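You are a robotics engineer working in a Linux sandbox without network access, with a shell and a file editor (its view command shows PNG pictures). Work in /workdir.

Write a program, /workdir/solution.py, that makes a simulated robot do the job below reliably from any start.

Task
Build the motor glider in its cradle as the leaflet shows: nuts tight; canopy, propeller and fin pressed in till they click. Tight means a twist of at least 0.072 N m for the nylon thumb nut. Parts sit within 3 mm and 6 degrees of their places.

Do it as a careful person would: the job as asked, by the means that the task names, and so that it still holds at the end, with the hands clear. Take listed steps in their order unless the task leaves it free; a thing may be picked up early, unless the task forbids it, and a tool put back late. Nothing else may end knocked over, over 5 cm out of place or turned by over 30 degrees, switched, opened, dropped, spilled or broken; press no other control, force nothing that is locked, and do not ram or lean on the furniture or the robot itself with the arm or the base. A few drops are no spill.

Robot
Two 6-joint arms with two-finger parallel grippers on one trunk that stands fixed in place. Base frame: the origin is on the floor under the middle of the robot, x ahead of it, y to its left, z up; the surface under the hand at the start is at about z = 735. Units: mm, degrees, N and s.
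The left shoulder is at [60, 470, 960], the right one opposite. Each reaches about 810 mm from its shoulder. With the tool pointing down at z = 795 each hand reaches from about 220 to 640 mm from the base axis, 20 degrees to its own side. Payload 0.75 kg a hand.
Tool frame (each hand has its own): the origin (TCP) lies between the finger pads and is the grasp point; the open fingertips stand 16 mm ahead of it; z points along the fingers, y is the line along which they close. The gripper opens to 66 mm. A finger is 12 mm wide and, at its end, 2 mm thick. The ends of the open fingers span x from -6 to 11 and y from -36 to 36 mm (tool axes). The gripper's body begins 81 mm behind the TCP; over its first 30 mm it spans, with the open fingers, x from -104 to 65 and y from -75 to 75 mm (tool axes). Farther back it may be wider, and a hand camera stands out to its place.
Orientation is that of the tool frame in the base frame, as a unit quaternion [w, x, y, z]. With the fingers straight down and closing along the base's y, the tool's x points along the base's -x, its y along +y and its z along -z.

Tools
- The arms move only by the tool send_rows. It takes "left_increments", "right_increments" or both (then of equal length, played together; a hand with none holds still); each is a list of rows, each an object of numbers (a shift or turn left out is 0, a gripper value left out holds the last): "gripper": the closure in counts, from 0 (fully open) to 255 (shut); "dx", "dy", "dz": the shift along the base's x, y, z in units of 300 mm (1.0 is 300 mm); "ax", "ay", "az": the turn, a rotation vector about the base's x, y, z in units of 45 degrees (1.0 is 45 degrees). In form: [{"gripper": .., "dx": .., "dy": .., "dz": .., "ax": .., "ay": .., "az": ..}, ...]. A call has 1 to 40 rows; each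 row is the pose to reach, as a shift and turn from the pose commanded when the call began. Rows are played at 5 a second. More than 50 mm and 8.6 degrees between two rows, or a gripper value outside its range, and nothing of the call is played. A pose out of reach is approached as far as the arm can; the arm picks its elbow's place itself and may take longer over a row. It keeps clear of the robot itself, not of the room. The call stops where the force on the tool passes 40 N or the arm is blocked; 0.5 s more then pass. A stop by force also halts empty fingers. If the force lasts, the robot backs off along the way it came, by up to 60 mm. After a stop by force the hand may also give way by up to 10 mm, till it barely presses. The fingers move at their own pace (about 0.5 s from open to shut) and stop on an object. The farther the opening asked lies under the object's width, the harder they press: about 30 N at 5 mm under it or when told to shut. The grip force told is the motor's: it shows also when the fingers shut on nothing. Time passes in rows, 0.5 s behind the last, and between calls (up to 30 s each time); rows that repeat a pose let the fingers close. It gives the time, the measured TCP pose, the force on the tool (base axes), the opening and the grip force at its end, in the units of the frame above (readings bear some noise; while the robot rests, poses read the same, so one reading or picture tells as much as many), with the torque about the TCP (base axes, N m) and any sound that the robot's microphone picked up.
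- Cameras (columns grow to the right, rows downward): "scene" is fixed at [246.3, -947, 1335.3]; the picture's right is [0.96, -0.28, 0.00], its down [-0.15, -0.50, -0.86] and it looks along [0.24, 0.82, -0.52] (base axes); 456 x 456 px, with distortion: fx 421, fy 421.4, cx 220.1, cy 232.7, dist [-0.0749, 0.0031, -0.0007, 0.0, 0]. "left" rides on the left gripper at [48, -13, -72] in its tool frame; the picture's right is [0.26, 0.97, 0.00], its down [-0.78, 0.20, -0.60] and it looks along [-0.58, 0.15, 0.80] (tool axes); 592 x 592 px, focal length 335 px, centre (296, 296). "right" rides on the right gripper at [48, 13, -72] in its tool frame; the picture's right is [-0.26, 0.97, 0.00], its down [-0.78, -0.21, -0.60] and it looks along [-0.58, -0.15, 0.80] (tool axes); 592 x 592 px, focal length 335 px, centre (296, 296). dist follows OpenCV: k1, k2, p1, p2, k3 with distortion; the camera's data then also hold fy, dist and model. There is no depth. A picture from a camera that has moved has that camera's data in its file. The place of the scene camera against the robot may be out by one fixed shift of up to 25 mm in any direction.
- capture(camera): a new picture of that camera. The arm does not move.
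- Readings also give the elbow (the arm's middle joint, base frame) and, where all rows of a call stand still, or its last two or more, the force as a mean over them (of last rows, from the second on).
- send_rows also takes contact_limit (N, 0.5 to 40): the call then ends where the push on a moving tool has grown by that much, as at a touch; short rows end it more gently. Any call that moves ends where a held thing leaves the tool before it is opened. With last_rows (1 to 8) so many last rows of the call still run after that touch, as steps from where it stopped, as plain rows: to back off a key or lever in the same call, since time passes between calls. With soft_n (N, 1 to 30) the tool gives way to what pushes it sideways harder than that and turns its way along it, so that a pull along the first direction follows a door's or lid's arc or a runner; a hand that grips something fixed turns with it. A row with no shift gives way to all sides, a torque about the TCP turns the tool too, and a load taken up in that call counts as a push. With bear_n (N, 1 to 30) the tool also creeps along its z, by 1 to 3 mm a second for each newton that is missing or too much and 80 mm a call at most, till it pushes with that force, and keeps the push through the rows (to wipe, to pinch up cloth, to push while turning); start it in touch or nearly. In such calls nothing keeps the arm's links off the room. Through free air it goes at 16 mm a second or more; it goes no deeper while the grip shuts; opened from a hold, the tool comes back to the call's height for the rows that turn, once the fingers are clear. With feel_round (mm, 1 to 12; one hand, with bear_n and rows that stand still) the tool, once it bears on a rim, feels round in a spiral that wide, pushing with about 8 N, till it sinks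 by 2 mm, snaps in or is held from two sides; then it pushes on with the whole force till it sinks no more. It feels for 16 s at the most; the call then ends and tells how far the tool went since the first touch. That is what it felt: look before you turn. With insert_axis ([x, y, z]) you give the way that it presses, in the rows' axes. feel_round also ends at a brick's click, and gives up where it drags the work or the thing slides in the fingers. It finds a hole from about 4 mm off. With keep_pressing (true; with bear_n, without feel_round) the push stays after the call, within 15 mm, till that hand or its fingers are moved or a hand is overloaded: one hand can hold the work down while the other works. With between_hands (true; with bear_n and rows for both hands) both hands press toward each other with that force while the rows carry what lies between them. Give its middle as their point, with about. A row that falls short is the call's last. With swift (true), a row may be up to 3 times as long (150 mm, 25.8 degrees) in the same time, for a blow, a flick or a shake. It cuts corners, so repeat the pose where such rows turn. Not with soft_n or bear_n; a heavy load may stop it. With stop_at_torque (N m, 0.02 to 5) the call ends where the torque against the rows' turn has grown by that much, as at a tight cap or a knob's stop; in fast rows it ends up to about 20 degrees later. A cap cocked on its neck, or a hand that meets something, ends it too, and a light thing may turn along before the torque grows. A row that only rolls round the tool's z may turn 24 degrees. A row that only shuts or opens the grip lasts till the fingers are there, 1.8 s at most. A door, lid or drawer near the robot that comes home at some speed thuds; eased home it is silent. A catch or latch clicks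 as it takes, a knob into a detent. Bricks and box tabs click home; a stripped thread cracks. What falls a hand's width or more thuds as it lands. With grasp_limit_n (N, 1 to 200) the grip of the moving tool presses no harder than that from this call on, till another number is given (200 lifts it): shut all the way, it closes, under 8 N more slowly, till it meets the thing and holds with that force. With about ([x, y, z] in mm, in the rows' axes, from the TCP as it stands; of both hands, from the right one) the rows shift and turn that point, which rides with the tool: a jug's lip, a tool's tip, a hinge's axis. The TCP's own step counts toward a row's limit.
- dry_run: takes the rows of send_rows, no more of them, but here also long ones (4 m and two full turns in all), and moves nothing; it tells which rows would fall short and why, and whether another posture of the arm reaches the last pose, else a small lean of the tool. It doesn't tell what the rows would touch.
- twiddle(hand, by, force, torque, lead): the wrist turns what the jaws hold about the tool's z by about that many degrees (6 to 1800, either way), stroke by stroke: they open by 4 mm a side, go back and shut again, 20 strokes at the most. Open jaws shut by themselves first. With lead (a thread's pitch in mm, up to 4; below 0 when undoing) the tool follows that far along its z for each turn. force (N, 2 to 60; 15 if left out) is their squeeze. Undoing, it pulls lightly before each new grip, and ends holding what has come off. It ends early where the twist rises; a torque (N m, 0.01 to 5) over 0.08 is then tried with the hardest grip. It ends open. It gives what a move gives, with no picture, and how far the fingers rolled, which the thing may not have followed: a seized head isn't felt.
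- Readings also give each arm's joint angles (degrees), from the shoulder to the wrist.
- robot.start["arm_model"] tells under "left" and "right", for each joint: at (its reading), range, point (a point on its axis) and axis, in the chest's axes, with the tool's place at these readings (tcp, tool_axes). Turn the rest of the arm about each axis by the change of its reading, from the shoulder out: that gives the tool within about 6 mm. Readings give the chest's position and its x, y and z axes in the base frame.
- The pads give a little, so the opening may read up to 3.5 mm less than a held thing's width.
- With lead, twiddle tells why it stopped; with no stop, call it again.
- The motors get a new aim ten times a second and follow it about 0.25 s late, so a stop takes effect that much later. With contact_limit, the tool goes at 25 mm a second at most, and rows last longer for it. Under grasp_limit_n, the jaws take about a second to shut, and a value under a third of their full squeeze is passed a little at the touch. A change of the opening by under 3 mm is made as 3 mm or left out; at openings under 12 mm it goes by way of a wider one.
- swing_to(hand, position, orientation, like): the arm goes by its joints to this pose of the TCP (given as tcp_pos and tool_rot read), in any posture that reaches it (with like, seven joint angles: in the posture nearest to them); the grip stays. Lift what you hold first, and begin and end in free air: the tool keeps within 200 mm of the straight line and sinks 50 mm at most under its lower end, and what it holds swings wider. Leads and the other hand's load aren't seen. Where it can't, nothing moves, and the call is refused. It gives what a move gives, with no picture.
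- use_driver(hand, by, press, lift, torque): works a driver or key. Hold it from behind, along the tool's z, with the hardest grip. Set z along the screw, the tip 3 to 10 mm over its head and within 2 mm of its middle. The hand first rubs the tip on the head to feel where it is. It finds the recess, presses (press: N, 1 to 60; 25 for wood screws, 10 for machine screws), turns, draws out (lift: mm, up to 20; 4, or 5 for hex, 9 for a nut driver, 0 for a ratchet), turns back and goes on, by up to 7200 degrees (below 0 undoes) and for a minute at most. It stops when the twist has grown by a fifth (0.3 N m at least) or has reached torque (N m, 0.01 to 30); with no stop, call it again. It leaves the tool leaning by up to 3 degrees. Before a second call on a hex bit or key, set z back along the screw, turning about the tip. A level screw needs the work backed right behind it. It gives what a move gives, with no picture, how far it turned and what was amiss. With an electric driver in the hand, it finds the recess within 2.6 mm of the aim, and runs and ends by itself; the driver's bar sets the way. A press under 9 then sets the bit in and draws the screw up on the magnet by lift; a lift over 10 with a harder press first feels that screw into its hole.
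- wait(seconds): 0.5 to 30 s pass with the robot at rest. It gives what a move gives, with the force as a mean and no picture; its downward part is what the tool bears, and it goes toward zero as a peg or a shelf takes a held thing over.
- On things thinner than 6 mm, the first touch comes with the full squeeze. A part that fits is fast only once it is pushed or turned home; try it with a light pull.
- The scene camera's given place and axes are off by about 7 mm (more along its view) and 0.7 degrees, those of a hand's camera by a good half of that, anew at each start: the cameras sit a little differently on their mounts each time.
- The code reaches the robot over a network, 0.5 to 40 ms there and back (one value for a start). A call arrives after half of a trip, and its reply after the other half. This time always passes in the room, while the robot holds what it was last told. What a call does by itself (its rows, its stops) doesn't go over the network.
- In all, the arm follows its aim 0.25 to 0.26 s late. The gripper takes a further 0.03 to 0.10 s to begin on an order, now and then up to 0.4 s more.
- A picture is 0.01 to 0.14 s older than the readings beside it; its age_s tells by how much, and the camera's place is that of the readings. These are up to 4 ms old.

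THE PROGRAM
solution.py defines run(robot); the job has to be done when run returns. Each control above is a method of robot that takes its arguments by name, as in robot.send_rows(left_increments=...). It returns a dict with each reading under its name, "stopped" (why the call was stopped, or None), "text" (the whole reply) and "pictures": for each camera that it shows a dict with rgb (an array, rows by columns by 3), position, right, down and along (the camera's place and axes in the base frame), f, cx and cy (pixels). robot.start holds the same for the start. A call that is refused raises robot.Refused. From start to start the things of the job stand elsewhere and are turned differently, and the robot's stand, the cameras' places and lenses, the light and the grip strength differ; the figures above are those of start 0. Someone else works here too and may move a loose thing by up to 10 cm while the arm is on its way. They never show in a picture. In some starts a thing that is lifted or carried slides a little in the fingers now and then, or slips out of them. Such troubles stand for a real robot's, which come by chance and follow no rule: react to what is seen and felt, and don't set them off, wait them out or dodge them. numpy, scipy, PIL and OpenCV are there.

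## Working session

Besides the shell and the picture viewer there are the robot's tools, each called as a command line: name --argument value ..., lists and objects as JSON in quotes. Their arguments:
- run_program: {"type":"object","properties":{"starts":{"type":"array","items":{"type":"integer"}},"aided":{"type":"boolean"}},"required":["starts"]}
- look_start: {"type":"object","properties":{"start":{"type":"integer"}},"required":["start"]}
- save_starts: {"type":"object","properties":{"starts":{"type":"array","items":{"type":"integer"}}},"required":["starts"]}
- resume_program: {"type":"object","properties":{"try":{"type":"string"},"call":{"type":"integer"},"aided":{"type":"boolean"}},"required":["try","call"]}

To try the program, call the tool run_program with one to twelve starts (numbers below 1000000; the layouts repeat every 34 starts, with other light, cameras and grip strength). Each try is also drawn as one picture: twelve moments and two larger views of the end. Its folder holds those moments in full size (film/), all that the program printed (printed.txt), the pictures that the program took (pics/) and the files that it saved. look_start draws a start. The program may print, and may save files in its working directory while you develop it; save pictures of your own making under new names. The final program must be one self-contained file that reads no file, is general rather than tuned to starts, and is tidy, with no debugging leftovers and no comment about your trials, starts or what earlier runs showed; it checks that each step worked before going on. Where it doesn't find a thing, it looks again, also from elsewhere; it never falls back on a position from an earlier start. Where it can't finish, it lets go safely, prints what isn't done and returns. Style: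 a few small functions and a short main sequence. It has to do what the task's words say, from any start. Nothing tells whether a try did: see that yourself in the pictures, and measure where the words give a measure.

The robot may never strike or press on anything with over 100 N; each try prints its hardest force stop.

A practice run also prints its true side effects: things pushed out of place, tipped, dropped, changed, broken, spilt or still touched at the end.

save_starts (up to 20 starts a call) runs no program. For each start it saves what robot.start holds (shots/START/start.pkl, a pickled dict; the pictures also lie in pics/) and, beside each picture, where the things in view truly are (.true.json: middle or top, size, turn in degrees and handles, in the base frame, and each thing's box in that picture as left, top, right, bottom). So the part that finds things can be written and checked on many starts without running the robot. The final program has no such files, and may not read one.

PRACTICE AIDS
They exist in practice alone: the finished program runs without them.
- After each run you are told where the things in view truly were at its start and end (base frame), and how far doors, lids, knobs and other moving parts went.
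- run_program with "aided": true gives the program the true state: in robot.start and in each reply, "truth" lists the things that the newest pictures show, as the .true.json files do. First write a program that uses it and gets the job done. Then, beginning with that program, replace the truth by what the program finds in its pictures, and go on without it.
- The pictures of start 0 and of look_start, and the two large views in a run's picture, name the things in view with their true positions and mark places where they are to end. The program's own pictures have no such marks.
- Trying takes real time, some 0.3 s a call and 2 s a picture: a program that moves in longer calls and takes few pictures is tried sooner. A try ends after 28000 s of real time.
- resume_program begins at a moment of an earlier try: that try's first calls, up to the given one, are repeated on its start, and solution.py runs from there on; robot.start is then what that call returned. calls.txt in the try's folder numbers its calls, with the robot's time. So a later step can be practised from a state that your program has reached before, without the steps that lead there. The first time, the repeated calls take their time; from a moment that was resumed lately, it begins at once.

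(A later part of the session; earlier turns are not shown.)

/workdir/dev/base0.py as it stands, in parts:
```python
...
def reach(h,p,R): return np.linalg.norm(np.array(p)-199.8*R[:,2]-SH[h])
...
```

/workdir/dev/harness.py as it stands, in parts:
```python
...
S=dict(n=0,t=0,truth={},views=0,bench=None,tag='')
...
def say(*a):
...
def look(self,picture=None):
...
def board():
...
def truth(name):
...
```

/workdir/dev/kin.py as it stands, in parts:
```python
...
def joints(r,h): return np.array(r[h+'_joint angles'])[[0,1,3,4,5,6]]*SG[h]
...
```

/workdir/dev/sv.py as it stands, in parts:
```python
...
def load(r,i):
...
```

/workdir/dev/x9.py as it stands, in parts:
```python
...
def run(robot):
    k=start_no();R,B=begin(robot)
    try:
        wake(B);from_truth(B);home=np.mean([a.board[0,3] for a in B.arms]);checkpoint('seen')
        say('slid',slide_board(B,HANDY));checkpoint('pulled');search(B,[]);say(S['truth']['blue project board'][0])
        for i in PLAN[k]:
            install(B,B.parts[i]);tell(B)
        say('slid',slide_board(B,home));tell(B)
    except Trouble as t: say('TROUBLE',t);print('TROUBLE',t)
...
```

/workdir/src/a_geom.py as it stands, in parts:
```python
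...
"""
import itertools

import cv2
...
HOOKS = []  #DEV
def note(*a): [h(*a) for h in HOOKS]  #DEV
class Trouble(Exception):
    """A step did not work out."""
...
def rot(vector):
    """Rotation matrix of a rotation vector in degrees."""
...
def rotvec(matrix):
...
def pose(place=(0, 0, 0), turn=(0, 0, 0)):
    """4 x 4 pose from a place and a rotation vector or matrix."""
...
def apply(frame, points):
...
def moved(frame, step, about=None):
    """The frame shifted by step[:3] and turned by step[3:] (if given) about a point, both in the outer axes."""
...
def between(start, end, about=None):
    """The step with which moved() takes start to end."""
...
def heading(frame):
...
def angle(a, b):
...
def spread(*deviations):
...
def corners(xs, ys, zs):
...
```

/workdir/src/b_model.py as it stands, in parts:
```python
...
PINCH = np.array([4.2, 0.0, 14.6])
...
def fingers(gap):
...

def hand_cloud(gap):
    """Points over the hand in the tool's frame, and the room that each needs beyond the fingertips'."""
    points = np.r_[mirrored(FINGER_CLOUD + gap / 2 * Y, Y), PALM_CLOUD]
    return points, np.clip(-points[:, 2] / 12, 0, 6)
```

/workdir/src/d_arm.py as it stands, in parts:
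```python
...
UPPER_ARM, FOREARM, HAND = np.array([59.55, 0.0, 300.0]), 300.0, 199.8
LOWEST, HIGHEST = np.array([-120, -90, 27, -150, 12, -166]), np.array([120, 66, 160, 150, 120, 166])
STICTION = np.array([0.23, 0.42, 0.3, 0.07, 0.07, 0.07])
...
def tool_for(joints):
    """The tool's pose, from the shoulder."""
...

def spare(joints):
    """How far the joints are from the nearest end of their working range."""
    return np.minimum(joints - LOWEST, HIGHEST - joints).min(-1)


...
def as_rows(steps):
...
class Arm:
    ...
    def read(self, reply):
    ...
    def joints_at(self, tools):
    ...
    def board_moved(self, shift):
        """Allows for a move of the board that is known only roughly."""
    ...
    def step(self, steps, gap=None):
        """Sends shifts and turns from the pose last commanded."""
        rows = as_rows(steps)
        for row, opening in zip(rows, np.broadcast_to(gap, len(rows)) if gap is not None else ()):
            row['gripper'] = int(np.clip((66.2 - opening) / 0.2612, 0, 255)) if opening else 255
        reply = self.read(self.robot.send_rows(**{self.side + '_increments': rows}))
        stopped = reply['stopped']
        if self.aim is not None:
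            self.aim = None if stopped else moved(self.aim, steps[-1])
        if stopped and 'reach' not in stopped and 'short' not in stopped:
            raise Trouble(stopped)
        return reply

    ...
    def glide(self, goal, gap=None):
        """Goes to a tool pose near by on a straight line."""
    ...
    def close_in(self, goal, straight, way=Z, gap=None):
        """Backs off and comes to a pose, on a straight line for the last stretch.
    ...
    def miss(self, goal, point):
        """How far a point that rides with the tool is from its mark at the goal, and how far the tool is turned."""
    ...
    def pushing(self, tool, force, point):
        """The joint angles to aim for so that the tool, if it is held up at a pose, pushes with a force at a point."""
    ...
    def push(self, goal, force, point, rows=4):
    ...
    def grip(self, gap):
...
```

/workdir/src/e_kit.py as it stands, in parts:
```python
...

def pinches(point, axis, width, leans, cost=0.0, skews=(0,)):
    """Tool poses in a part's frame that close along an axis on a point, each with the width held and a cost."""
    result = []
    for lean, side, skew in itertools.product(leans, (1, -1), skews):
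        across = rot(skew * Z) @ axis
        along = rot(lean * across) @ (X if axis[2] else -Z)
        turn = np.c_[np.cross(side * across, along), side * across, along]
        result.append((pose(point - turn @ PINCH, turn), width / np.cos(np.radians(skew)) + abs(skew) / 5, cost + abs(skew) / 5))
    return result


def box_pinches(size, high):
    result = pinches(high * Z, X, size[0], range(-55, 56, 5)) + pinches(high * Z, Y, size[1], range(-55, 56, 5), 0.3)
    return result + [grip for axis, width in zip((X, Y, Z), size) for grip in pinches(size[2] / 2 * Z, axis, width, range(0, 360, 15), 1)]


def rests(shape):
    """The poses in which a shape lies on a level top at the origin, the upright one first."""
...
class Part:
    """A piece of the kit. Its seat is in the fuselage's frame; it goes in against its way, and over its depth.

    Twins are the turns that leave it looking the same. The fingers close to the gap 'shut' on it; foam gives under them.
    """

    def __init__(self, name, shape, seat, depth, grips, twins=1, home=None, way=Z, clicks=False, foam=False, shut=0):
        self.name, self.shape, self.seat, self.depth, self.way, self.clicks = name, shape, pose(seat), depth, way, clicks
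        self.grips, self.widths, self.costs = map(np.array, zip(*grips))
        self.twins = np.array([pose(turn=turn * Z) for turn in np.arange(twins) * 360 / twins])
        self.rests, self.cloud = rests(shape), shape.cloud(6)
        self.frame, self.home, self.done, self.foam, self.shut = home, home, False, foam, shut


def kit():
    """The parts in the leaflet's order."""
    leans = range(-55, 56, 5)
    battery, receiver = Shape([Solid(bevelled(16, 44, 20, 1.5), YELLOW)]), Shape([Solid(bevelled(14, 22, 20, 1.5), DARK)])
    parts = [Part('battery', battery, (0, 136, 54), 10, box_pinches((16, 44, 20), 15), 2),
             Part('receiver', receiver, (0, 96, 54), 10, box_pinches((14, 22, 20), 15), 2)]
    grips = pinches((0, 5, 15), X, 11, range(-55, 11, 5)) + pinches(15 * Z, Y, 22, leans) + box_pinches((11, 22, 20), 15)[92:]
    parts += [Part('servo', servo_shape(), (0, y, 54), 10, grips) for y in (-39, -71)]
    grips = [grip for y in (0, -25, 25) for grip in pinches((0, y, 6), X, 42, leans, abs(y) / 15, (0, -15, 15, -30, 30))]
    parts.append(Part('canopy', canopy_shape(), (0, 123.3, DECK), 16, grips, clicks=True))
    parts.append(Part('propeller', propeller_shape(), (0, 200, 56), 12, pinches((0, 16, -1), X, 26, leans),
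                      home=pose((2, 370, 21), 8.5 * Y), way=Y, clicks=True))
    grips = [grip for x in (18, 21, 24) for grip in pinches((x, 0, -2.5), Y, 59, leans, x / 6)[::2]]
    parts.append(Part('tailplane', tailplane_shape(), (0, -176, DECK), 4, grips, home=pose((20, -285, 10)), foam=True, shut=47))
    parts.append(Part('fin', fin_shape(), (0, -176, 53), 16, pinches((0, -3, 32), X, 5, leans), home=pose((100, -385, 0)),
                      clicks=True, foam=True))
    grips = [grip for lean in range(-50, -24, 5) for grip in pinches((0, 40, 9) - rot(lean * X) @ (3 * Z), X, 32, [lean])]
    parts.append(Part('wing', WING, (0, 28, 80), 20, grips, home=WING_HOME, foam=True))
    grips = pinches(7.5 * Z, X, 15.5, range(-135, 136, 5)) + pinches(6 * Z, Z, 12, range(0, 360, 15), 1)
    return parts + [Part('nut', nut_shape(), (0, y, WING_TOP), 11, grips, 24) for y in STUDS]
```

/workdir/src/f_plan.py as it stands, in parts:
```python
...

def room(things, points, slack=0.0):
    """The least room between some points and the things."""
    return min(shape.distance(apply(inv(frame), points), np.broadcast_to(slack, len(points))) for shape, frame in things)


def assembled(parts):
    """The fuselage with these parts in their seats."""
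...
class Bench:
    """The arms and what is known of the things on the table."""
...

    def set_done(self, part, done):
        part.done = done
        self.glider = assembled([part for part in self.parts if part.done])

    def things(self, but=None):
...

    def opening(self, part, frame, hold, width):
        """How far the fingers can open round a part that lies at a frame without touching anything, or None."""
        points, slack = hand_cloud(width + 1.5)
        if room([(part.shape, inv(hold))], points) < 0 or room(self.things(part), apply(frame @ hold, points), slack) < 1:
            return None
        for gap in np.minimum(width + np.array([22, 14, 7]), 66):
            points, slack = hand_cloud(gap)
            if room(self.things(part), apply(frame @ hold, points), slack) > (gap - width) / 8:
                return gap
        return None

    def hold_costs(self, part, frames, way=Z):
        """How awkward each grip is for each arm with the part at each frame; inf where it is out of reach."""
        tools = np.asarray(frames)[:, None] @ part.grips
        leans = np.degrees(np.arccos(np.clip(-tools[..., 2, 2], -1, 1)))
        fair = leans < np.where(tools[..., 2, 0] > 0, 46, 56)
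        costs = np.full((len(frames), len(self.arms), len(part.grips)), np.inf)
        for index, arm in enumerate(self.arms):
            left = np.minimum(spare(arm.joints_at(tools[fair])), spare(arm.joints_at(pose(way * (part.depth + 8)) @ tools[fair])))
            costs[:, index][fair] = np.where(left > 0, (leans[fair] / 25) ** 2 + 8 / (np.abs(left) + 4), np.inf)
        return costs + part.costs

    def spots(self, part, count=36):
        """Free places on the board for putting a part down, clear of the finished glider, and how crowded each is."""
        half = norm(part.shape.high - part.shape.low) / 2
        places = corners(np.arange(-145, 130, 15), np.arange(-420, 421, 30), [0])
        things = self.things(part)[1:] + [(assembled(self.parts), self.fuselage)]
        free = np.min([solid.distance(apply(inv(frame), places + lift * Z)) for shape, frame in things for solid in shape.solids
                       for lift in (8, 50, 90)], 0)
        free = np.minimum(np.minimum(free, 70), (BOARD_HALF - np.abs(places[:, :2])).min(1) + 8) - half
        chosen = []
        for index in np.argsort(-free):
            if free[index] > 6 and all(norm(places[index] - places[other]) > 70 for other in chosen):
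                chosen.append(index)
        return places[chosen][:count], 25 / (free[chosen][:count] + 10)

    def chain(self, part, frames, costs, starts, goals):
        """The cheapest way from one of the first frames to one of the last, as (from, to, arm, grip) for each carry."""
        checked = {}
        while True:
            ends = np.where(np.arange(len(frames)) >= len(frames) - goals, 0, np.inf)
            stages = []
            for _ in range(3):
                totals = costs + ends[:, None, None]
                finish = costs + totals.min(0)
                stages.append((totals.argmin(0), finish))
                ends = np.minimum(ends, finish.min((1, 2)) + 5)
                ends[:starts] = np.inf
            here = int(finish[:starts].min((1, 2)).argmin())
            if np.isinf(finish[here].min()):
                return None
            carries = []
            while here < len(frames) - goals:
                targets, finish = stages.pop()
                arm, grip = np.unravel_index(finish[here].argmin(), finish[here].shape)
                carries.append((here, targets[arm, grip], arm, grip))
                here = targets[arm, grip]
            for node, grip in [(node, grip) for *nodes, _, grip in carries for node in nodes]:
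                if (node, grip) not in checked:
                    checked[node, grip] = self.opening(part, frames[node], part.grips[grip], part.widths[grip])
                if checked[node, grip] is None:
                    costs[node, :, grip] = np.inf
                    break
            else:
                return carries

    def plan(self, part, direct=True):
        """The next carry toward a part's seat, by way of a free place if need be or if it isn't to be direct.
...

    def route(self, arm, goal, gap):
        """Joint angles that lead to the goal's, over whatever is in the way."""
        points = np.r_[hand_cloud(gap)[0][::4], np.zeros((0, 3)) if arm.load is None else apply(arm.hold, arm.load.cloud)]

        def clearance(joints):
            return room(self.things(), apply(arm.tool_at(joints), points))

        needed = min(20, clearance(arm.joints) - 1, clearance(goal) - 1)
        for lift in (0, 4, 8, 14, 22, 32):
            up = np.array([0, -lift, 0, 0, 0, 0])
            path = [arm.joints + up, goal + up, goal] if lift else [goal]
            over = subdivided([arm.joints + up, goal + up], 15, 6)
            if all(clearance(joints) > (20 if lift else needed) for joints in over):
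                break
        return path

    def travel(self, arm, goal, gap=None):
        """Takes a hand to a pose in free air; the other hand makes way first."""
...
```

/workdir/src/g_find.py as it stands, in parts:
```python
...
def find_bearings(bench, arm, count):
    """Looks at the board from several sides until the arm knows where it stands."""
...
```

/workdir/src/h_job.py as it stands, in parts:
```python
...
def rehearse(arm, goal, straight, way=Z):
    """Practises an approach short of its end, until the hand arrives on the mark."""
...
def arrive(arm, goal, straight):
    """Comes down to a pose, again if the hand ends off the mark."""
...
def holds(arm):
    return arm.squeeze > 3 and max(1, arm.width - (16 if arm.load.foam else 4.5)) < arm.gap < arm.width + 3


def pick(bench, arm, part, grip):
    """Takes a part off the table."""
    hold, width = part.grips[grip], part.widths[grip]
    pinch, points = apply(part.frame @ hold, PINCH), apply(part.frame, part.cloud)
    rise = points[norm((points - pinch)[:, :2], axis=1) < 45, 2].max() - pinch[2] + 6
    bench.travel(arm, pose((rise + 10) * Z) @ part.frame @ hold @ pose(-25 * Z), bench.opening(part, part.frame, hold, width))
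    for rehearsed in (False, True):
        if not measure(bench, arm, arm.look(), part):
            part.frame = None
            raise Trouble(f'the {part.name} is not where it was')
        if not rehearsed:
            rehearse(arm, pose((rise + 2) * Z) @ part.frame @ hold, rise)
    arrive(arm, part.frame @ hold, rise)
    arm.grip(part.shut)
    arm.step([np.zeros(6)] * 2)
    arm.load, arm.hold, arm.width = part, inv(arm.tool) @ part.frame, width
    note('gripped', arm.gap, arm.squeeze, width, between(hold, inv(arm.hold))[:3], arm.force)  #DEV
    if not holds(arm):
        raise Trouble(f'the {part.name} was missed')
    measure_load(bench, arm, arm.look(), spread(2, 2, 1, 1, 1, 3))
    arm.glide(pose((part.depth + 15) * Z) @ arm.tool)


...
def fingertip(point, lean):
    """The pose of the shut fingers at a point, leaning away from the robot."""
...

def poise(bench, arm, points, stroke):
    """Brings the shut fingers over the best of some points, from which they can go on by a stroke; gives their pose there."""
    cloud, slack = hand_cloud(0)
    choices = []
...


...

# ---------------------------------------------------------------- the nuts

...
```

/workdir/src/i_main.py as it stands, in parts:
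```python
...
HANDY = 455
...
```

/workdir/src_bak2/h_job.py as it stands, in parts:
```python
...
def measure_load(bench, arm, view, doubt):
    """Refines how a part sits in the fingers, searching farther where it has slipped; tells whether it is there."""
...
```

View /workdir/pics/m.png

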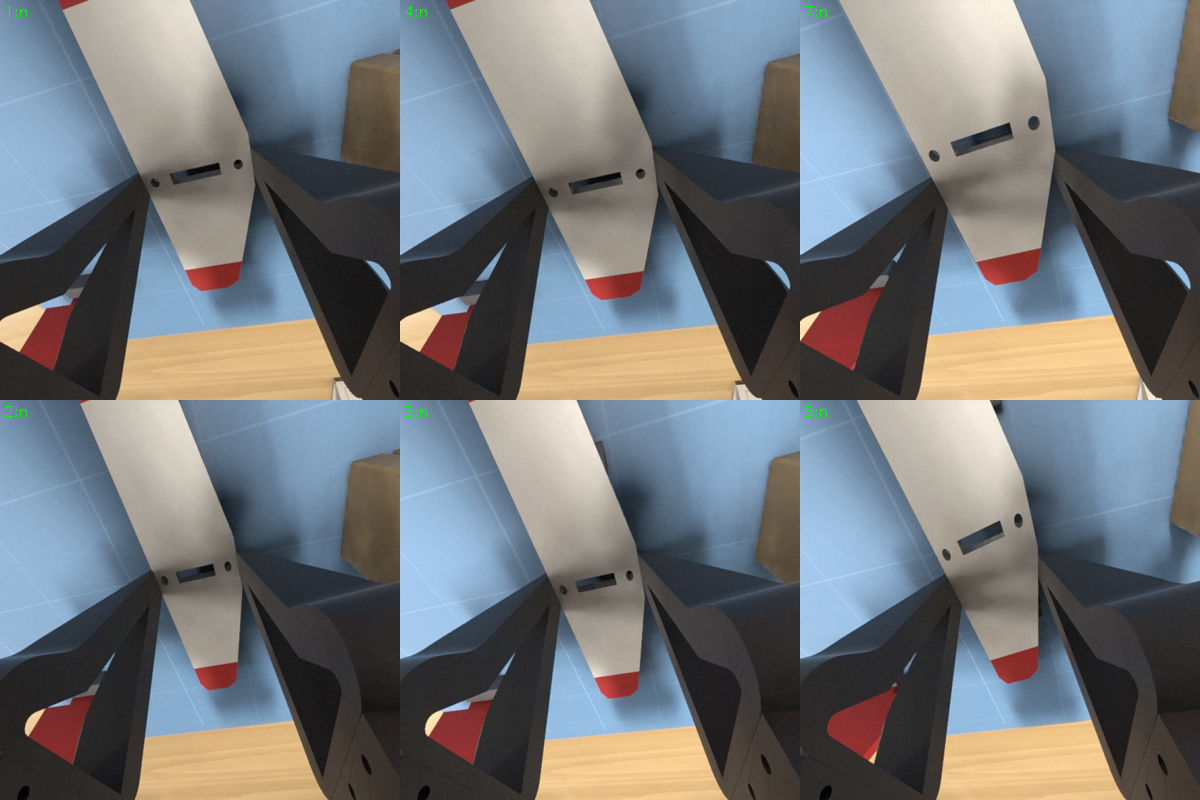

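```bash
cd /workdir; python - <<'E'
def sub(f,a,b,n=1):
    s=open(f).read();assert a in s,(f,a);open(f,'w').write(s.replace(a,b) if n==0 else s.replace(a,b,n))
f='src/d_arm.py'
sub(f,"        if stopped and 'reach' not in stopped and 'short' not in stopped:\n","        if stopped and 'reach' not in stopped and 'short' not in stopped and (self.load or 'left the tool' not in stopped):\n")
f='src/e_kit.py'
sub(f,"    Twins are the turns that leave it looking the same. The fingers close to the gap 'shut' on it; foam gives under them.\n","    Twins are the turns that leave it looking the same. Foam gives under the fingers.\n")
sub(f,", foam=False, shut=0):",", foam=False):")
sub(f,"self.foam, self.shut = home, home, False, foam, shut","self.foam = home, home, False, foam")
sub(f,"foam=True, shut=47","foam=True")
sub(f,"for x in (18, 21, 24) for grip in pinches((x, 0, -2.5), Y, 59, leans, x / 6)","for x in (17, 20) for grip in pinches((x, 0, -3), Y, 59, leans, x / 6)")
f='src/h_job.py'
sub(f,"    arm.grip(part.shut)\n    arm.step([np.zeros(6)] * 2)\n","    arm.grip(0)\n    arm.step([np.zeros(6)] * 2, 0)\n")
sub(f,"max(1, arm.width - (16 if arm.load.foam else 4.5)) < arm.gap","(arm.width / 4 if arm.load.foam else arm.width - 4.5) < arm.gap")
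s=open(f).read();a=s.index('def poise(');b=s.index('# ---------------------------------------------------------------- the nuts')
s=s[:a]+'''def touch(bench, arm, points):
    """Brings the shut fingers down to the handiest free one of some points; gives their pose there."""
    cloud, slack = hand_cloud(0)
    tools = [fingertip(point, lean) for point in points for lean in range(0, 31, 10)]
    for tool in sorted(tools, key=lambda tool: -min(spare(arm.joints_at(tool)), 20) - abs(tool[1, 3]) / 20 + 50 * tool[2, 2]):
        if room(bench.things()[1:], apply(tool, cloud), slack) > 15:
            bench.travel(arm, pose(50 * Z) @ tool, 0)
            arm.look()
            rehearse(arm, pose(25 * Z) @ tool, 10)
            arm.close_in(tool, 25)
            return tool
    raise Trouble('there is no free place to touch the board')


def take_post(bench, arm):
    """Grips the near end of one of the cradle's posts; gives the tool's pose there."""
    point, width = POSTS[bench.arms.index(arm)]
    tool = fingertip(np.array(point), 35)
    bench.travel(arm, pose((-10, 0, 55)) @ tool, width + 26)
    arm.look()
    rehearse(arm, pose(30 * Z) @ tool, 12)
    arrive(arm, tool, 30)
    arm.grip(0)
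    note('post', arm.gap, width, arm.miss(tool, point))  #DEV
    if abs(arm.gap - width) > 4:
        raise Trouble('the cradle was missed')
    return arm.tool


def slide_board(bench, goal, way):
    """With both hands, draws the board near by its cradle (way -1) or pushes it away by its edge (way 1)."""
    for attempt in range(3):
        stroke = (goal - bench.board_distance()) * X
        note('board', [arm.board[:3, 3] for arm in bench.arms], [heading(arm.board) for arm in bench.arms])  #DEV
        if way * stroke[0] < 15:
            return
        tools, rows = [], {}
        for arm, side in zip(bench.arms, (1, -1)):
            tools.append(take_post(bench, arm) if way < 0 else touch(bench, arm, corners([-212], side * np.arange(220, 431, 30), [-9])))
            shares = np.r_[0, 0, np.linspace(0, 1, 24), np.ones(6)]
            forces = 7 * way * np.r_[0.3, 0.6, np.ones(26), 0.6, 0.3, 0, 0]
            path = [pose(share * (stroke + 9 * (way > 0) * X)) @ tools[-1] for share in shares]
            aims = [arm.pushing(tool, force * X, apply(tool, PINCH)) for tool, force in zip(path, forces)]
            rows[arm.side + '_increments'] = as_rows([between(tool_for(arm.joints), tool_for(aim)) for aim in aims])
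        reply = bench.robot.send_rows(**rows)
        for arm, tool in zip(bench.arms, tools):
            arm.read(reply)
            note('stroke', between(tool, arm.tool), arm.force)  #DEV
            arm.board_moved((arm.tool - tool)[0, 3] * X)
            arm.grip(66 if way < 0 else 0)
            arm.glide(pose((-15, 0, 45)) @ arm.tool)
        for arm in bench.arms:
            find_bearings(bench, arm, 1)


def hold_board(bench, arm):
    """Presses the board down with the shut fingers, so that it stays put under a push from the side."""
    tool = touch(bench, arm, corners(np.arange(-90, 91, 15), np.arange(-390, -239, 15), [0]))
    arm.push(tool, -25 * Z, apply(tool, PINCH))


'''+s[b:]
open(f,'w').write(s)
sub('src/b_model.py',"PINCH = ","POSTS = ((-12, 150, 44), 20), ((2, -203.5, 34), 31)\nPINCH = ")
sub('src/f_plan.py',"    def set_done(","""    def board_distance(self):
        return np.mean([arm.board[0, 3] for arm in self.arms])

    def set_done(""")
f='dev/x9.py'
sub(f,"say('slid',slide_board(B,HANDY))","slide_board(B,HANDY,-1)")
sub(f,"say('slid',slide_board(B,home))","slide_board(B,home,1)")
E
cd dev; cat > t9.py <<'E'
from sv import *
import harness
for i in (1,2,4,5,7,8):
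    B,arm,v,d=load('040_start6',i);part=B.parts[6];arm.load=part;arm.width=59;arm.hold=inv(arm.tool)@part.frame;harness.S['truth']=d['truth']
    a_geom=sys.modules['a_geom'];a_geom.HOOKS[:]=[print]
    for w in (57,59,61):
        arm.width=w;arm.hold=inv(arm.tool)@part.frame;measure_load(B,arm,v,spread(2,2,1,1,1,3));f=arm.tool@arm.hold;print('  ',i,w,arm.gap,f[:3,3],heading(f),harness.truth('tailpl')[0][:2])
E
python t9.py | grep -v '^load' ; python t9.py | grep '^load' | cut -c1-50 | tr '\n' ' '
cat > sim.py <<'E'
from dv import *
from h_job import *
class R: pass
def truth_of(k):
    TT={}
    for f in glob.glob(f'/workdir/shots/{k}/pics/*.true.json'):
        for t in json.load(open(f))['things']: TT[t['name'],tuple(t['centre'])]=t
    TT=list(TT.values())
    b=np.array([np.array(t['centre'][:2])-o for t in TT for n,o in (('fuselage',(15,-4)),('wing',(-115,0)),('fin',(100,-388))) if n in t['name']][0])
    return TT,b
def frame_of(t,b,part,k=0):
    rest=part.rests[0]
    if t['tilt']>60 and part.name!='propeller':
        rest=part.rests[3+k%2] if part.name=='receiver' and t['foot_top_z'][1]-t['foot_top_z'][0]>20 else part.rests[1+k%2]
    z=-12 if t['foot_top_z'][0]<740 and not 5<t['tilt']<60 else 0
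    return pose((t['centre'][0]-b[0],t['centre'][1]-b[1],z),(0,0,t['yaw']+90))@rest
def bench_for(k,to=None):
    r=R();r.start=pickle.load(open(f'/workdir/shots/{k}/start.pkl','rb'));B=Bench(r);TT,b=truth_of(k);pull=0 if to is None else max(b[0]-to,0)
    for a in B.arms: a.errors[:2]=520-b[0]+pull,-b[1]
    for t in TT:
        for p in B.parts:
            if p.frame is None and p.name in t['name']:
                p.frame=frame_of(t,b,p,k)
                if apply(p.frame,p.shape.points)[:,2].min()<-5: p.frame[0,3]+=pull
                break
    return B,b
def lean(T): return angle(T[:3,2],-Z)
if __name__=='__main__':
  for k in map(int,sys.argv[2:]) if sys.argv[2:] else range(34):
    B,b=bench_for(k,int(sys.argv[1]));out=[]
    for p in B.parts:
        if p.frame is None: out.append(p.name[:3]+':?');B.set_done(p,True);continue
        s='';t=time.time()
        for i in range(4):
            r=B.plan(p)
            if r is None: s+='FAIL(%d,%d)'%tuple(p.frame[:2,3]);break
            arm,g,a,e,last=r;s+='%s%s%d/%d'%(arm.side[0].upper(),'xyz'[np.abs(p.grips[g,:3,1]).argmax()],lean(a@p.grips[g]),lean(e@p.grips[g]));p.frame=e
            if last: break
        B.set_done(p,True)
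        out.append(p.name[:2]+':'+s+('(%.0fs)'%(time.time()-t) if time.time()-t>3 else ''))
    print(k,b.astype(int),' '.join(out),flush=True)
E
(timeout 550 python sim.py 455 > /tmp/s455.txt 2>&1 &  timeout 550 python sim.py 430 > /tmp/s430.txt 2>&1; wait); cat /tmp/s455.txt; grep -o -E '^[0-9]+ |[a-z]+:[^ ]*FAIL[^ ]*' /tmp/s430.txt | tr '\n' ' '
```

```text
   1 57 47.1 [  21.07 -286.61    7.28] 0.45722457914640513 (array([  19., -286.,   13.]), np.float64(0.0))
   1 59 47.1 [  19.86 -286.46    9.29] 0.031066626564295634 (array([  19., -286.,   13.]), np.float64(0.0))
   1 61 47.1 [  18.57 -286.23   11.5 ] -0.14346633260354189 (array([  19., -286.,   13.]), np.float64(0.0))
   2 57 35.0 [  20.66 -286.59    8.05] 0.32267146079288217 (array([  20., -286.,   13.]), np.float64(0.0))
   2 59 35.0 [  19.4  -286.34   10.15] 0.11278587268264706 (array([  20., -286.,   13.]), np.float64(0.0))
   2 61 35.0 [  18.24 -286.13   12.19] -0.08043710475074042 (array([  20., -286.,   13.]), np.float64(0.0))
   4 57 46.9 [  21.96 -287.88    7.5 ] 0.7244214796215978 (array([  20., -287.,   13.]), np.float64(0.0))
   4 59 46.9 [  20.77 -287.68    9.37] 0.2648741469566254 (array([  20., -287.,   13.]), np.float64(0.0))
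   4 61 46.9 [  19.42 -287.42   11.48] 0.10547861554555145 (array([  20., -287.,   13.]), np.float64(0.0))
   5 57 35.0 [  22.41 -289.05    8.16] 0.7167005339226055 (array([  21., -289.,   13.]), np.float64(0.0))
   5 59 35.0 [  21.22 -288.78   10.03] 0.49449351714068623 (array([  21., -289.,   13.]), np.float64(0.0))
   5 61 35.0 [  19.96 -288.5    12.04] 0.27191821203886873 (array([  21., -289.,   13.]), np.float64(0.0))
   7 57 46.9 [  20.39 -290.37    9.14] 0.6407047675305155 (array([  20., -290.,   13.]), np.float64(2.0))
   7 59 46.9 [  19.64 -290.22   10.4 ] 0.45069986828936087 (array([  20., -290.,   13.]), np.float64(2.0))
   7 61 46.9 [  18.87 -289.88   12.59] 0.10289242552992095 (array([  20., -290.,   13.]), np.float64(2.0))
   8 57 34.3 [  17.45 -291.08   11.04] 2.061235547187423 (array([  18., -292.,   13.]), np.float64(6.0))
   8 59 34.3 [  16.7  -290.88   12.67] 1.8781680436930142 (array([  18., -292.,   13.]), np.float64(6.0))
   8 61 34.3 [  16.21 -290.52   14.51] 1.5487592278283202 (array([  18., -292.,   13.]), np.float64(6.0))
load tailplane [(247, 322), (246, 322)] [-1.07 -1. load tailplane [(326, 333)] [ 0.14 -1.63  0.81 -0. load tailplane [(347, 347)] [ 1.44 -1.4  -1.4  -0. load tailplane [(288, 295)] [-0.65 -1.78  2.06 -0. load tailplane [(309, 309)] [ 0.61 -1.51 -0.06  0. load tailplane [(315, 326)] [ 1.78 -1.28 -2.11  0. load tailplane [(259, 335), (253, 334)] [-2.54 -1. load tailplane [(341, 347)] [-1.25 -1.22  0.8  -0. load tailplane [(369, 371)] [ 0.17 -0.92 -1.3  -0. load tailplane [(297, 305)] [-2.97 -2.49  2.06 -0. load tailplane [(318, 318)] [-1.71 -2.37  0.16  0. load tailplane [(320, 348)] [-0.39 -2.17 -1.88  1. load tailplane [(218, 342), (231, 345)] [ 0.75 -1. load tailplane [(307, 357)] [ 1.52 -1.41 -0.31  1. load tailplane [(295, 356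)] [ 2.4  -1.2  -2.23  1. load tailplane [(241, 334), (251, 334)] [ 3.81 -1. load tailplane [(247, 331), (254, 333)] [ 4.62 -1. load tailplane [(194, 328), (183, 327)] [ 5.2  -1. 0 [455 -70] ba:Lx4/4 re:Lx9/9 se:Ry4/4 se:Ry4/4 ca:FAIL(77,63) pr:Lx8/0 ta:Ry9/9 fi:Rx0/0 wi:Lx25/25 nu:Rx29/29(8s) nu:Rx9/9
1 [505 -70] ba:Lx4/4 re:Lx25/25 se:Ry0/0 se:Ry0/0 ca:Lx4/4 pr:Lx8/0 ta:Ry9/9 fi:Rx0/0 wi:Lx25/25 nut:? nut:?
2 [505 -70] ba:Lx0/0 re:Lx9/9 se:Ry0/0 se:FAIL(-13,-136) ca:Lx0/0 pr:Lx8/0 ta:Ry9/9 fi:Rx0/0 wi:Lx25/25 nu:Lx14/14 nu:Rx4/4
3 [555 -20] ba:Lx0/0 re:Lx4/4 se:Ry4/4 se:Rx4/4 ca:Lx14/14 pr:Lx8/0 ta:Ry9/9 fi:Rx0/0 wi:Lx25/25 nu:Lx9/9 nu:Rx14/14
4 [555 -20] ba:Lx0/0 re:Lx0/0 se:Rx4/4 se:Rx25/25Ry0/0 ca:Lx0/0 pr:Lx8/0 ta:Ry9/9 fi:Rx0/0 wi:Lx25/25 nu:Lx45/45 nut:?
5 [555 -20] ba:Lx0/0 re:Ly9/9Lx4/4 se:Ry4/4 se:Ry4/4 ca:Lx0/0 pr:Lx8/0 ta:Ry9/9 fi:Rx0/0 wi:Lx25/25 nu:Lx35/35(12s) nu:FAIL(70,-130)(46s)
6 [455 -70] ba:Lx0/0 re:FAIL(74,139) se:Ry0/0 se:Ry4/4 ca:Lx4/4 pr:Lx8/0 ta:Ry9/9 fi:Rx0/0 wi:Lx25/25 nu:Lx14/14 nut:?
7 [505 -20] ba:Ly4/4 re:Lx0/0 se:Ry4/4 se:Ry0/0 ca:Lx0/0 pr:Lx8/0 ta:Ry9/9 fi:Rx0/0 wi:Lx25/25 nu:Lx9/9 nu:Rx19/19
8 [555  80] ba:Lx0/0 rec:? se:Ry29/29 se:Ry19/19 ca:Lx0/0 pr:Lx8/0 ta:Ry4/4 fi:Rx0/0 wi:Lx25/25 nu:Lx4/4 nu:Rx29/29
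9 [555 -20] ba:Ly0/0Ly45/45 re:Lx4/4 se:Ry4/4 se:Ry0/0 ca:Lx0/0 pr:Lx8/0 ta:Ry9/9 fi:Rx0/0 wi:Lx25/25 nut:? nut:?
10 [555 -20] ba:Lx0/0 re:Lx4/4 se:Ry4/4 se:Ry0/0 ca:Lx4/4 pr:Lx8/0 ta:Ry9/9 fi:Rx0/0 wi:Lx25/25 nu:Rx19/19 nut:?
11 [555 -20] ba:Lx4/4 re:Lx4/4 se:Ry0/0 se:Ry0/0 ca:Lx4/4 pr:Lx8/0 ta:Ry9/9 fi:Rx0/0 wi:Lx25/25 nu:Lx9/9 nu:Rx9/9
12 [555 -20] ba:Lx0/0 re:Lx0/0 se:Ry4/4 se:Ry0/0 ca:Lx4/4 pr:Lx8/0 ta:Ry9/9 fi:Rx0/0 wi:Lx25/25 nu:Lx9/9 nut:?
13 [555 -20] ba:Lx0/0 re:Lx4/4 se:Ry4/4 se:Ry0/0 ca:Lx9/9Lx0/0 pr:Lx8/0 ta:Ry9/9 fi:Rx0/0 wi:Lx25/25 nu:Lx9/9 nu:Rx25/25
14 [555 -20] ba:Ly0/0 re:Lx4/4 se:Ry4/4 se:Ry0/0 ca:Lx14/14 pr:Lx8/0 ta:Ry9/9 fi:Rx0/0 wi:Lx25/25 nu:FAIL(88,54)(20s) nu:Lx14/14
15 [555 -20] ba:Lx0/0 re:Ly0/0Ly45/45Lx4/4 se:Ry4/4 se:Ry4/4 ca:Lx0/0 pr:Lx8/0 ta:Ry9/9 fi:Rx0/0 wi:Lx25/25 nut:? nut:?
16 [555 -20] ba:Ly45/45 re:Lx0/0 se:Rx4/4 se:Ry0/0 ca:Lx4/4 pr:Lx8/0 ta:Ry9/9 fi:Rx0/0 wi:Lx25/25 nu:Lx9/9 nu:FAIL(43,-206)(54s)
17 [555 -20] ba:Lx4/4 re:Lx4/4 se:Ry4/4 se:Ry0/0 ca:Lx0/0 pr:Lx8/0 ta:Ry9/9 fi:Rx0/0 wi:Lx25/25 nu:Lx9/9 nu:Rx9/9
18 [505 -70] ba:Lx4/4 re:Lx9/9 se:Rx14/14 se:Ry36/45 ca:Lx4/4 pr:Lx8/0 ta:Ry9/9 fi:Rx0/0 wi:Lx25/25 nu:FAIL(176,466) nu:Lx45/45(5s)
19 [555 -20] ba:Lx0/0 re:Lx4/4 se:Ry4/4 se:Ry4/4 ca:Lx4/4 pr:Lx8/0 ta:Ry9/9 fi:Rx0/0 wi:Lx25/25 nu:Lx9/9 nu:Rx9/9
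20 [455 -70] ba:Lx0/0 re:Ly45/45Lx9/9 se:Ry29/29 se:Ry0/0 ca:FAIL(87,91) pr:Lx8/0 ta:Ry9/9 fi:Rx0/0 wi:Lx25/25 nu:Lx14/14 nu:Rx40/50
21 [555 -20] ba:Lx0/0 re:Lx4/4 se:Rx4/4 se:Ry0/0 ca:Lx0/0 pr:Lx8/0 ta:Ry9/9 fi:Rx0/0 wi:Lx25/25 nu:Lx4/4 nu:Lx14/14
22 [555  80] ba:Lx0/0 re:FAIL(312,417) se:Ry29/29 se:Ry14/14 ca:Lx0/0 pr:Lx8/0 ta:Ry4/4 fi:Rx0/0 wi:Lx25/25 nu:Lx9/9 nu:Lx4/4
23 [455 -70] ba:Lx4/4 re:Lx9/9 se:Ry0/0 se:Ry0/0 ca:FAIL(88,103) pr:Lx8/0 ta:Ry9/9 fi:Rx0/0 wi:Lx25/25 nu:Lx14/14 nu:Rx0/0
24 [555 -20] ba:Lx0/0 re:Lx9/9 se:Ry4/4 se:Ry4/4 ca:Lx0/0 pr:Lx8/0 ta:Ry9/9 fi:Rx0/0 wi:Lx25/25 nu:Rx19/19 nut:?
25 [555  30] ba:Ly45/45 re:Lx0/0 se:Rx9/9 se:Rx4/4Ry4/4 ca:Lx0/0 pr:Lx8/0 ta:Ry9/9 fi:Rx0/0 wi:Lx25/25 nu:Lx0/0 nu:Rx24/25
26 [555 -20] ba:Lx0/0 rec:? se:Ry0/0 se:Ry4/4 ca:Lx0/0 pr:Lx8/0 ta:Ry9/9 fi:Rx0/0 wi:Lx25/25 nu:Lx9/9 nut:?
27 [555  80] ba:Lx0/0 re:Lx0/0 se:Ry29/29 se:Ry19/19 ca:Lx0/0 pr:Lx8/0 ta:Ry4/4 fi:Rx0/0 wi:Lx25/25 nu:FAIL(81,70)(56s) nu:FAIL(74,-159)(26s)
28 [555 -20] ba:Lx0/0 re:Lx0/0 se:Ry0/0 se:Ry4/4 ca:Lx0/0 pr:Lx8/0 ta:Ry9/9 fi:Rx0/0 wi:Lx25/25 nu:FAIL(76,-9)(24s) nu:FAIL(141,-475)
29 [505 -70] ba:Lx4/4 rec:? se:Ry0/0 se:Ry4/4 ca:Lx4/4 pr:Lx8/0 ta:Ry9/9 fi:Rx0/0 wi:Lx25/25 nu:Lx14/14 nut:?
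30 [505 -20] ba:Lx0/0 re:Lx45/45 se:Ry0/0 se:Ry4/4 ca:Lx0/0 pr:Lx8/0 ta:Ry9/9 fi:Rx0/0 wi:Lx25/25 nu:Lx9/9 nut:?
31 [555 -20] ba:Lx0/0 re:Lx4/4 se:Ry4/4 se:Ry0/0 ca:Lx0/0 pr:Lx8/0 ta:Ry9/9 fi:Rx0/0 wi:Lx25/25 nu:FAIL(69,92)(29s) nut:?
32 [555  80] ba:Lx0/0 re:Lx0/0 se:Ry29/29 se:Ry19/19 ca:Lx0/0 pr:Lx8/0 ta:Ry4/4 fi:Rx0/0 wi:Lx25/25 nu:FAIL(107,-21)(13s) nut:?
33 [555 -20] ba:Lx0/0 rec:? se:Ry4/4 se:Ry0/0 ca:Lx0/0 pr:Lx8/0 ta:Ry9/9 fi:Rx0/0 wi:Lx25/25 nu:Lx9/9 nut:?
0  ca:FAIL(77,63)(3s) 1  2  se:FAIL(-13,-136) 3  4  5  6  re:FAIL(74,139) 7  8  9  10  11  12  13  14  nu:FAIL(88,54)(24s) 15  16  nu:FAIL(43,-206)(65s) 17  18  nu:FAIL(201,466) 19  20  ca:FAIL(87,91)(4s) 21  22  re:FAIL(337,417) 23  ca:FAIL(88,103)(4s) 24  25  26  27  nu:FAIL(81,70)(58s) nu:FAIL(74,-159)(41s) 28  nu:FAIL(76,-9)(33s) nu:FAIL(166,-475) 29  30  31  nu:FAIL(69,92)(39s) 32  nu:FAIL(107,-21)(9s) 33  
```

```bash
cd /workdir; python - <<'E'
def sub(f,a,b,n=1):
    s=open(f).read();assert a in s,(f,a);open(f,'w').write(s.replace(a,b) if n==0 else s.replace(a,b,n))
f='src/d_arm.py'
sub(f,"np.array([-120, -90, 27,","np.array([-120, -90, 18,")
sub(f,'''def spare(joints):
    """How far the joints are from the nearest end of their working range."""
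    return np.minimum(joints - LOWEST, HIGHEST - joints).min(-1)
''','''def strain(joints):
    """How awkward a posture is: it grows near the joints' ends and as the arm stretches, and is inf out of reach."""
    spare = np.minimum(joints - LOWEST, HIGHEST - joints).min(-1)
    return np.where(spare > 0, 8 / (np.abs(spare) + 4) + (np.maximum(38 - joints[..., 2], 0) / 8) ** 2, np.inf)
''')
f='src/e_kit.py'
s=open(f).read();a=s.index('def pinches(');b=s.index('def box_pinches')
s=s[:a]+'''SKEWS = np.array([moved(pose(), (0, 0, 0, tilt, 0, roll), PINCH) for tilt in (0, -12, 12) for roll in (0, -15, 15, -30, 30)])


def pinches(point, axis, width, leans, cost=0.0):
    """Tool poses in a part's frame that close along an axis on a point, each with the width held and a cost."""
    result = []
    for lean, across in itertools.product(leans, (axis, -axis)):
        along = rot(lean * axis) @ (X if axis[2] else -Z)
        turn = np.c_[np.cross(across, along), across, along]
        result.append((pose(point - turn @ PINCH, turn), width, cost))
    return result


'''+s[b:]
open(f,'w').write(s)
sub(f,"for y in (0, -25, 25) for grip in pinches((0, y, 6), X, 42, leans, abs(y) / 15, (0, -15, 15, -30, 30))","for y in (0, -20, 20, -36) for grip in pinches((0, y, 6), X, 42, leans, abs(y) / 12)")
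sub(f,"    grips = [grip for x in (17, 20) for grip in pinches((x, 0, -3), Y, 59, leans, x / 6)[::2]]\n","    grips = pinches((8, 0, 1.2), Y, 59.3, range(-10, 11, 5))[::2] + pinches((20, 0, 1.5), Y, 59.3, leans, 5)\n")
f='src/f_plan.py'
s=open(f).read();a=s.index('    def opening(');b=s.index('    def spots(')
s=s[:a]+'''    def opening(self, part, frame, hold, width):
        """How far the fingers can open round a part that lies at a frame without touching anything, or None."""
        things, tool = self.things(part), frame @ hold
        for gap in np.minimum(width + np.array([1.5, 22, 14, 7]), 66):
            points, slack = hand_cloud(gap)
            free = all(room([thing], apply(tool, points), slack) > max(gap - width, 5) / 10 for thing in things)
            if gap < width + 2 and not free:
                break
            if gap > width + 2 and free and room([(part.shape, inv(hold))], points) > 2:
                return gap
        return None

    def hold_costs(self, part, frames, way=Z, skew=np.eye(4)):
        """How awkward each grip is for each arm with the part at each frame; inf where it is out of reach."""
        tools = np.asarray(frames)[:, None] @ (part.grips @ skew)
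        leans = np.degrees(np.arccos(np.clip(-tools[..., 2, 2], -1, 1)))
        fair = leans < np.where(tools[..., 2, 0] > 0, 46, 56)
        costs = np.full((len(frames), len(self.arms), len(part.grips)), np.inf, 'f4')
        for index, arm in enumerate(self.arms):
            strains = [strain(arm.joints_at(pose(way * height) @ tools[fair])) for height in (0, part.depth + 8)]
            costs[:, index][fair] = (leans[fair] / 25) ** 2 + np.maximum(*strains)
        return costs + part.costs + norm(rotvec(skew)) / 5

'''+s[b:]
a=s.index('    def chain(');b=s.index('    def route(')
s=s[:a]+'''    def stops(self, part, rests):
        """Frames in which a part could be put down, and the costs of holding it there."""
        places, crowded = self.spots(part)
        frames = np.array([pose(place, turn * Z) @ rest for place in places for turn in range(0, 360, 30) for rest in rests]).reshape(-1, 4, 4)
        return frames, self.hold_costs(part, frames) + np.repeat(crowded, 12 * len(rests))[:, None, None]

    def chain(self, part, takes, goals, stops=None):
        """The cheapest way to one of the goals, with up to two stops: its cost and its first carry, or None.

        Takes are the ways to pick the part up, as (frame, skew) with the costs of each grip; those found blocked are struck out.
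        """
        (starts, first), ends = takes, len(goals[0])
        frames, costs = goals if stops is None else map(np.concatenate, zip(goals, stops))
        free = functools.cache(lambda node, grip: self.opening(part, frames[node], part.grips[grip], part.widths[grip]))
        while True:
            onward, stages = np.where(np.arange(len(frames)) < ends, 0, np.inf), []
            for _ in range(3):
                totals = costs + onward[:, None, None]
                stages.append((totals.argmin(0), costs + totals.min(0)))
                onward = np.minimum(onward, stages[-1][1].min((1, 2)) + 4)
            totals = first + totals.min(0)
            for start, arm, grip in zip(*np.unravel_index(np.argsort(totals, None)[:np.isfinite(totals).sum()], totals.shape)):
                frame, skew = starts[start]
                if self.opening(part, frame, part.grips[grip] @ skew, part.widths[grip]):
                    break
                first[start, :, grip] = np.inf
            else:
                return None
            node = stages.pop()[0][arm, grip]
            carry, needs = Carry(self.arms[arm], grip, frame, skew, frames[node], node < ends), [(node, grip)]
            while node >= ends:
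                targets, finish = stages.pop()
                hold = np.unravel_index(finish[node].argmin(), finish[node].shape)
                needs += [(node, hold[1]), (targets[hold], hold[1])]
                node = targets[hold]
            blocked = [need for need in needs if not free(*need)]
            if not blocked:
                return totals[start, arm, grip], carry
            for node, grip in blocked:
                costs[node, :, grip] = np.inf

    def takes(self, part, skews=SKEWS):
        frames = part.frame @ part.twins
        return [(frame, skew) for skew in skews for frame in frames], np.concatenate([self.hold_costs(part, frames, Z, skew) for skew in skews])

    def seats(self, part):
        frames = self.fuselage @ part.seat @ part.twins
        return frames, self.hold_costs(part, frames, part.way)

    def plan(self, part):
        """The next carry toward a part's seat, by way of free places where that is much easier."""
        takes, seats = self.takes(part), self.seats(part)
        best = self.chain(part, takes, seats)
        for rests, fair in ((part.rests[:1], 7), (part.rests[:3], 1000)):
            if part.home is None and (best is None or best[0] > fair):
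                best = self.chain(part, takes, seats, self.stops(part, rests))
        if best is None:
            raise Trouble(f'the {part.name} cannot be reached')
        return best[1]

    def stays_in_reach(self, part):
        """Whether a part will still be easy to take when the parts before it have been built in."""
        glider, self.glider = self.glider, assembled(self.parts[:self.parts.index(part)])
        best = self.chain(part, self.takes(part, SKEWS[:1]), self.seats(part))
        self.glider = glider
        return best is not None and best[0] < 7

'''+s[b:]
s=s.replace('''def room(things''','''Carry = collections.namedtuple('Carry', 'arm grip start skew end last')


def room(things''')
open(f,'w').write(s)
sub('src/a_geom.py','import itertools\n','import collections\nimport functools\nimport itertools\n')
sub('src/b_model.py','def hand_cloud(','@functools.lru_cache(64)\ndef hand_cloud(')
sub('dev/sim.py','''            r=B.plan(p)
            if r is None: s+='FAIL(%d,%d)'%tuple(p.frame[:2,3]);break
            arm,g,a,e,last=r;s+='%s%s%d/%d'%(arm.side[0].upper(),'xyz'[np.abs(p.grips[g,:3,1]).argmax()],lean(a@p.grips[g]),lean(e@p.grips[g]));p.frame=e
''','''            try: arm,g,a,K,e,last=B.plan(p)
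            except Trouble: s+='FAIL(%d,%d)'%tuple(p.frame[:2,3]);break
            s+='%s%s%d%s/%d'%(arm.side[0].upper(),'xyz'[np.abs(p.grips[g,:3,1]).argmax()],lean(a@p.grips[g]@K),'~%d'%norm(rotvec(K)) if norm(rotvec(K))>1 else '',lean(e@p.grips[g]));p.frame=e
            el=arm.joints_at(a@p.grips[g]@K)[2]
            if el<28: s+='[e%d]'%el
''')
sub('dev/sim.py',"    for p in B.parts:\n        if p.frame is None: out","    early=[p for p in B.parts[-2:] if p.frame is not None and not B.stays_in_reach(p)]\n    for p in early+[p for p in B.parts if p not in early]:\n        if p.frame is None: out")
sub('dev/sim.py',"out.append(p.name[:2]+':'+s+","if p.home is None or '~' in s or 'F' in s: out.append(p.name[:2]+'*'*(p in early)+':'+s+")
E
cd dev; (timeout 550 python sim.py 455 $(seq 0 2 33) > /tmp/a.txt 2>&1 &  timeout 550 python sim.py 455 $(seq 1 2 33) > /tmp/b.txt 2>&1; wait); cat /tmp/a.txt /tmp/b.txt | sort -n
```

```text
0 [455 -70] ba:Lx4/4 re:Lx9/9 se:Ry4/4 se:Ry4/4 ca:FAIL(77,63) wi:FAIL(-114,0) nu:Rx15~11/9(8s) nu:Rx9/9
1 [505 -70] ba:Lx4/4 re:Lx25/25 se:Ry0/0 se:Ry0/0 ca:Lx4/4 wi:FAIL(-114,0) nut:? nut:?
2 [505 -70] ba:Lx0/0 re:Lx9/9 se:Rx4/4 se:Rx29/29Ry0/0(5s) ca:Lx0/0 wi:FAIL(-114,0) nu:Lx14/14 nu:Rx4/4
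3 [555 -20] ba:Lx0/0 re:Lx4/4 se:Rx4/4 se:Rx11~11/0 ca:Lx14/14 wi:FAIL(-114,0) nu:Lx9/9 nu:Rx14/14
4 [555 -20] nu*:Lx45/45 ba:Lx0/0 re:Lx0/0 se:Rx4/4 se:Rx12~11/4 ca:Lx0/0 wi:FAIL(-114,0) nut:?
5 [555 -20] nu*:Rx9/9 ba:Lx0/0 re:Lx11~11/0 se:Ry4/4 se:Ry4/4 ca:Lx0/0 wi:FAIL(-114,0) nu:Lx15~11/9(6s)
6 [455 -70] ba:Lx0/0 re:Lx17~32/9 se:Rx0/0 se:Ry4/4 ca:Lx4/4 wi:FAIL(-114,0) nu:Lx14/14 nut:?
7 [505 -20] ba:Ly4/4 re:Lx0/0 se:Ry4/4 se:Rx4/4 ca:Lx0/0 wi:FAIL(-114,0) nu:Lx9/9 nu:Rx19/19
8 [555  80] ba:Lx0/0 rec:? se:Ry29/29 se:Ry19/19 ca:Lx0/0 wi:FAIL(-114,0) nu:Lx4/4 nu:Rx29/29
9 [555 -20] ba:Ly35~19/54 re:Lx4/4 se:Ry4/4 se:Rx4/4 ca:Lx0/0 wi:FAIL(-114,0) nut:? nut:?
10 [555 -20] ba:Lx0/0 re:Lx4/4 se:Ry4/4 se:Rx4/4 ca:Lx9/9 wi:FAIL(-114,0) nu:Rx19/19 nut:?
11 [555 -20] ba:Lx4/4 re:Lx4/4 se:Ry0/0 se:Ry0/0 ca:Lx4/4 wi:FAIL(-114,0) nu:Lx9/9 nu:Rx9/9
12 [555 -20] ba:Lx0/0 re:Lx0/0 se:Ry4/4 se:Rx0/0 ca:Lx4/4 wi:FAIL(-114,0) nu:Lx9/9 nut:?
13 [555 -20] ba:Lx0/0 re:Lx4/4 se:Rx4/4 se:Ry0/0 ca:Lx0/0 wi:FAIL(-114,0) nu:Lx9/9 nu:Rx25/25
14 [555 -20] nu*:Lx29/29 ba:Ly0/0 re:Lx4/4 se:Rx4/4 se:Ry0/0 ca:Lx14/14 wi:FAIL(-114,0) nu:Lx14/14
15 [555 -20] ba:Lx0/0 re:Ly0/0Ly45/45Lx4/4 se:Ry4/4 se:Ry4/4 ca:Lx0/0 wi:FAIL(-114,0) nut:? nut:?
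16 [555 -20] nu*:Rx14/14 ba:Ly45/45 re:Lx0/0 se:Rx4/4 se:Rx0/0 ca:Lx4/4 wi:FAIL(-114,0) nu:Lx9/9
17 [555 -20] ba:Lx4/4 re:Lx4/4 se:Ry4/4 se:Ry0/0 ca:Lx0/0 wi:FAIL(-114,0) nu:Lx9/9 nu:Rx9/9
18 [505 -70] nu*:FAIL(176,466) nu*:Lx25/25 ba:Lx4/4 re:Lx9/9 se:Rx12~11/4 se:Ry36/45 ca:Lx4/4 wi:FAIL(-114,0)
19 [555 -20] ba:Lx0/0 re:Lx4/4 se:Ry4/4 se:Ry4/4 ca:Lx4/4 wi:FAIL(-114,0) nu:Lx9/9 nu:Rx9/9
20 [455 -70] nu*:Rx45/45 ba:Lx0/0 re:Ly45/45Lx9/9 se:Rx12~11/4 se:Ry0/0 ca:FAIL(87,91) wi:FAIL(-114,0) nu:Lx14/14
21 [555 -20] ba:Lx0/0 re:Lx4/4 se:Rx4/4 se:Rx4/4 ca:Lx0/0 wi:FAIL(-114,0) nu:Lx4/4 nu:Lx14/14
22 [555  80] ba:Lx0/0 re:FAIL(312,417) se:Ry29/29 se:Ry14/14 ca:Lx0/0 wi:FAIL(-114,0) nu:Lx9/9 nu:Lx4/4
23 [455 -70] ba:Lx4/4 re:Lx9/9 se:Rx0/0 se:Ry0/0 ca:FAIL(88,103) wi:FAIL(-114,0) nu:Lx14/14 nu:Rx0/0
24 [555 -20] ba:Lx0/0 re:Lx9/9 se:Ry4/4 se:Ry4/4 ca:Lx0/0 wi:FAIL(-114,0) nu:Rx19/19 nut:?
25 [555  30] ba:Ly45/45 re:Lx0/0 se:Ry14/14 se:Rx0/0 ca:Lx0/0 wi:FAIL(-114,0) nu:Lx0/0 nu:Rx25/25
26 [555 -20] ba:Lx0/0 rec:? se:Rx4/4 se:Ry4/4 ca:Lx0/0 wi:FAIL(-114,0) nu:Lx9/9 nut:?
27 [555  80] nu*:Lx4/4 nu*:Rx29/29 ba:Lx0/0 re:Lx0/0 se:Ry29/29 se:Ry19/19 ca:Lx0/0 wi:FAIL(-114,0)
28 [555 -20] nu*:Rx33~32/34(7s) nu*:FAIL(141,-475) ba:Lx0/0 re:Lx0/0 se:Ry0/0 se:Rx4/4 ca:Lx0/0 wi:FAIL(-114,0)
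29 [505 -70] ba:Lx4/4 rec:? se:Ry0/0 se:Ry4/4 ca:Lx4/4 wi:FAIL(-114,0) nu:Lx14/14 nut:?
30 [505 -20] ba:Lx0/0 re:Lx45/45 se:Ry0/0 se:Ry4/4 ca:Lx0/0 wi:FAIL(-114,0) nu:Lx9/9 nut:?
31 [555 -20] nu*:FAIL(69,92)(10s) ba:Lx0/0 re:Lx4/4 se:Rx4/4 se:Ry0/0 ca:Lx0/0 wi:FAIL(-114,0) nut:?
32 [555  80] nu*:Lx25~15/25 ba:Lx0/0 re:Lx0/0 se:Ry29/29 se:Ry19/19 ca:Lx0/0 wi:FAIL(-114,0) nut:?
33 [555 -20] ba:Lx0/0 rec:? se:Ry4/4 se:Ry0/0 ca:Lx0/0 wi:FAIL(-114,0) nu:Lx9/9 nut:?
```

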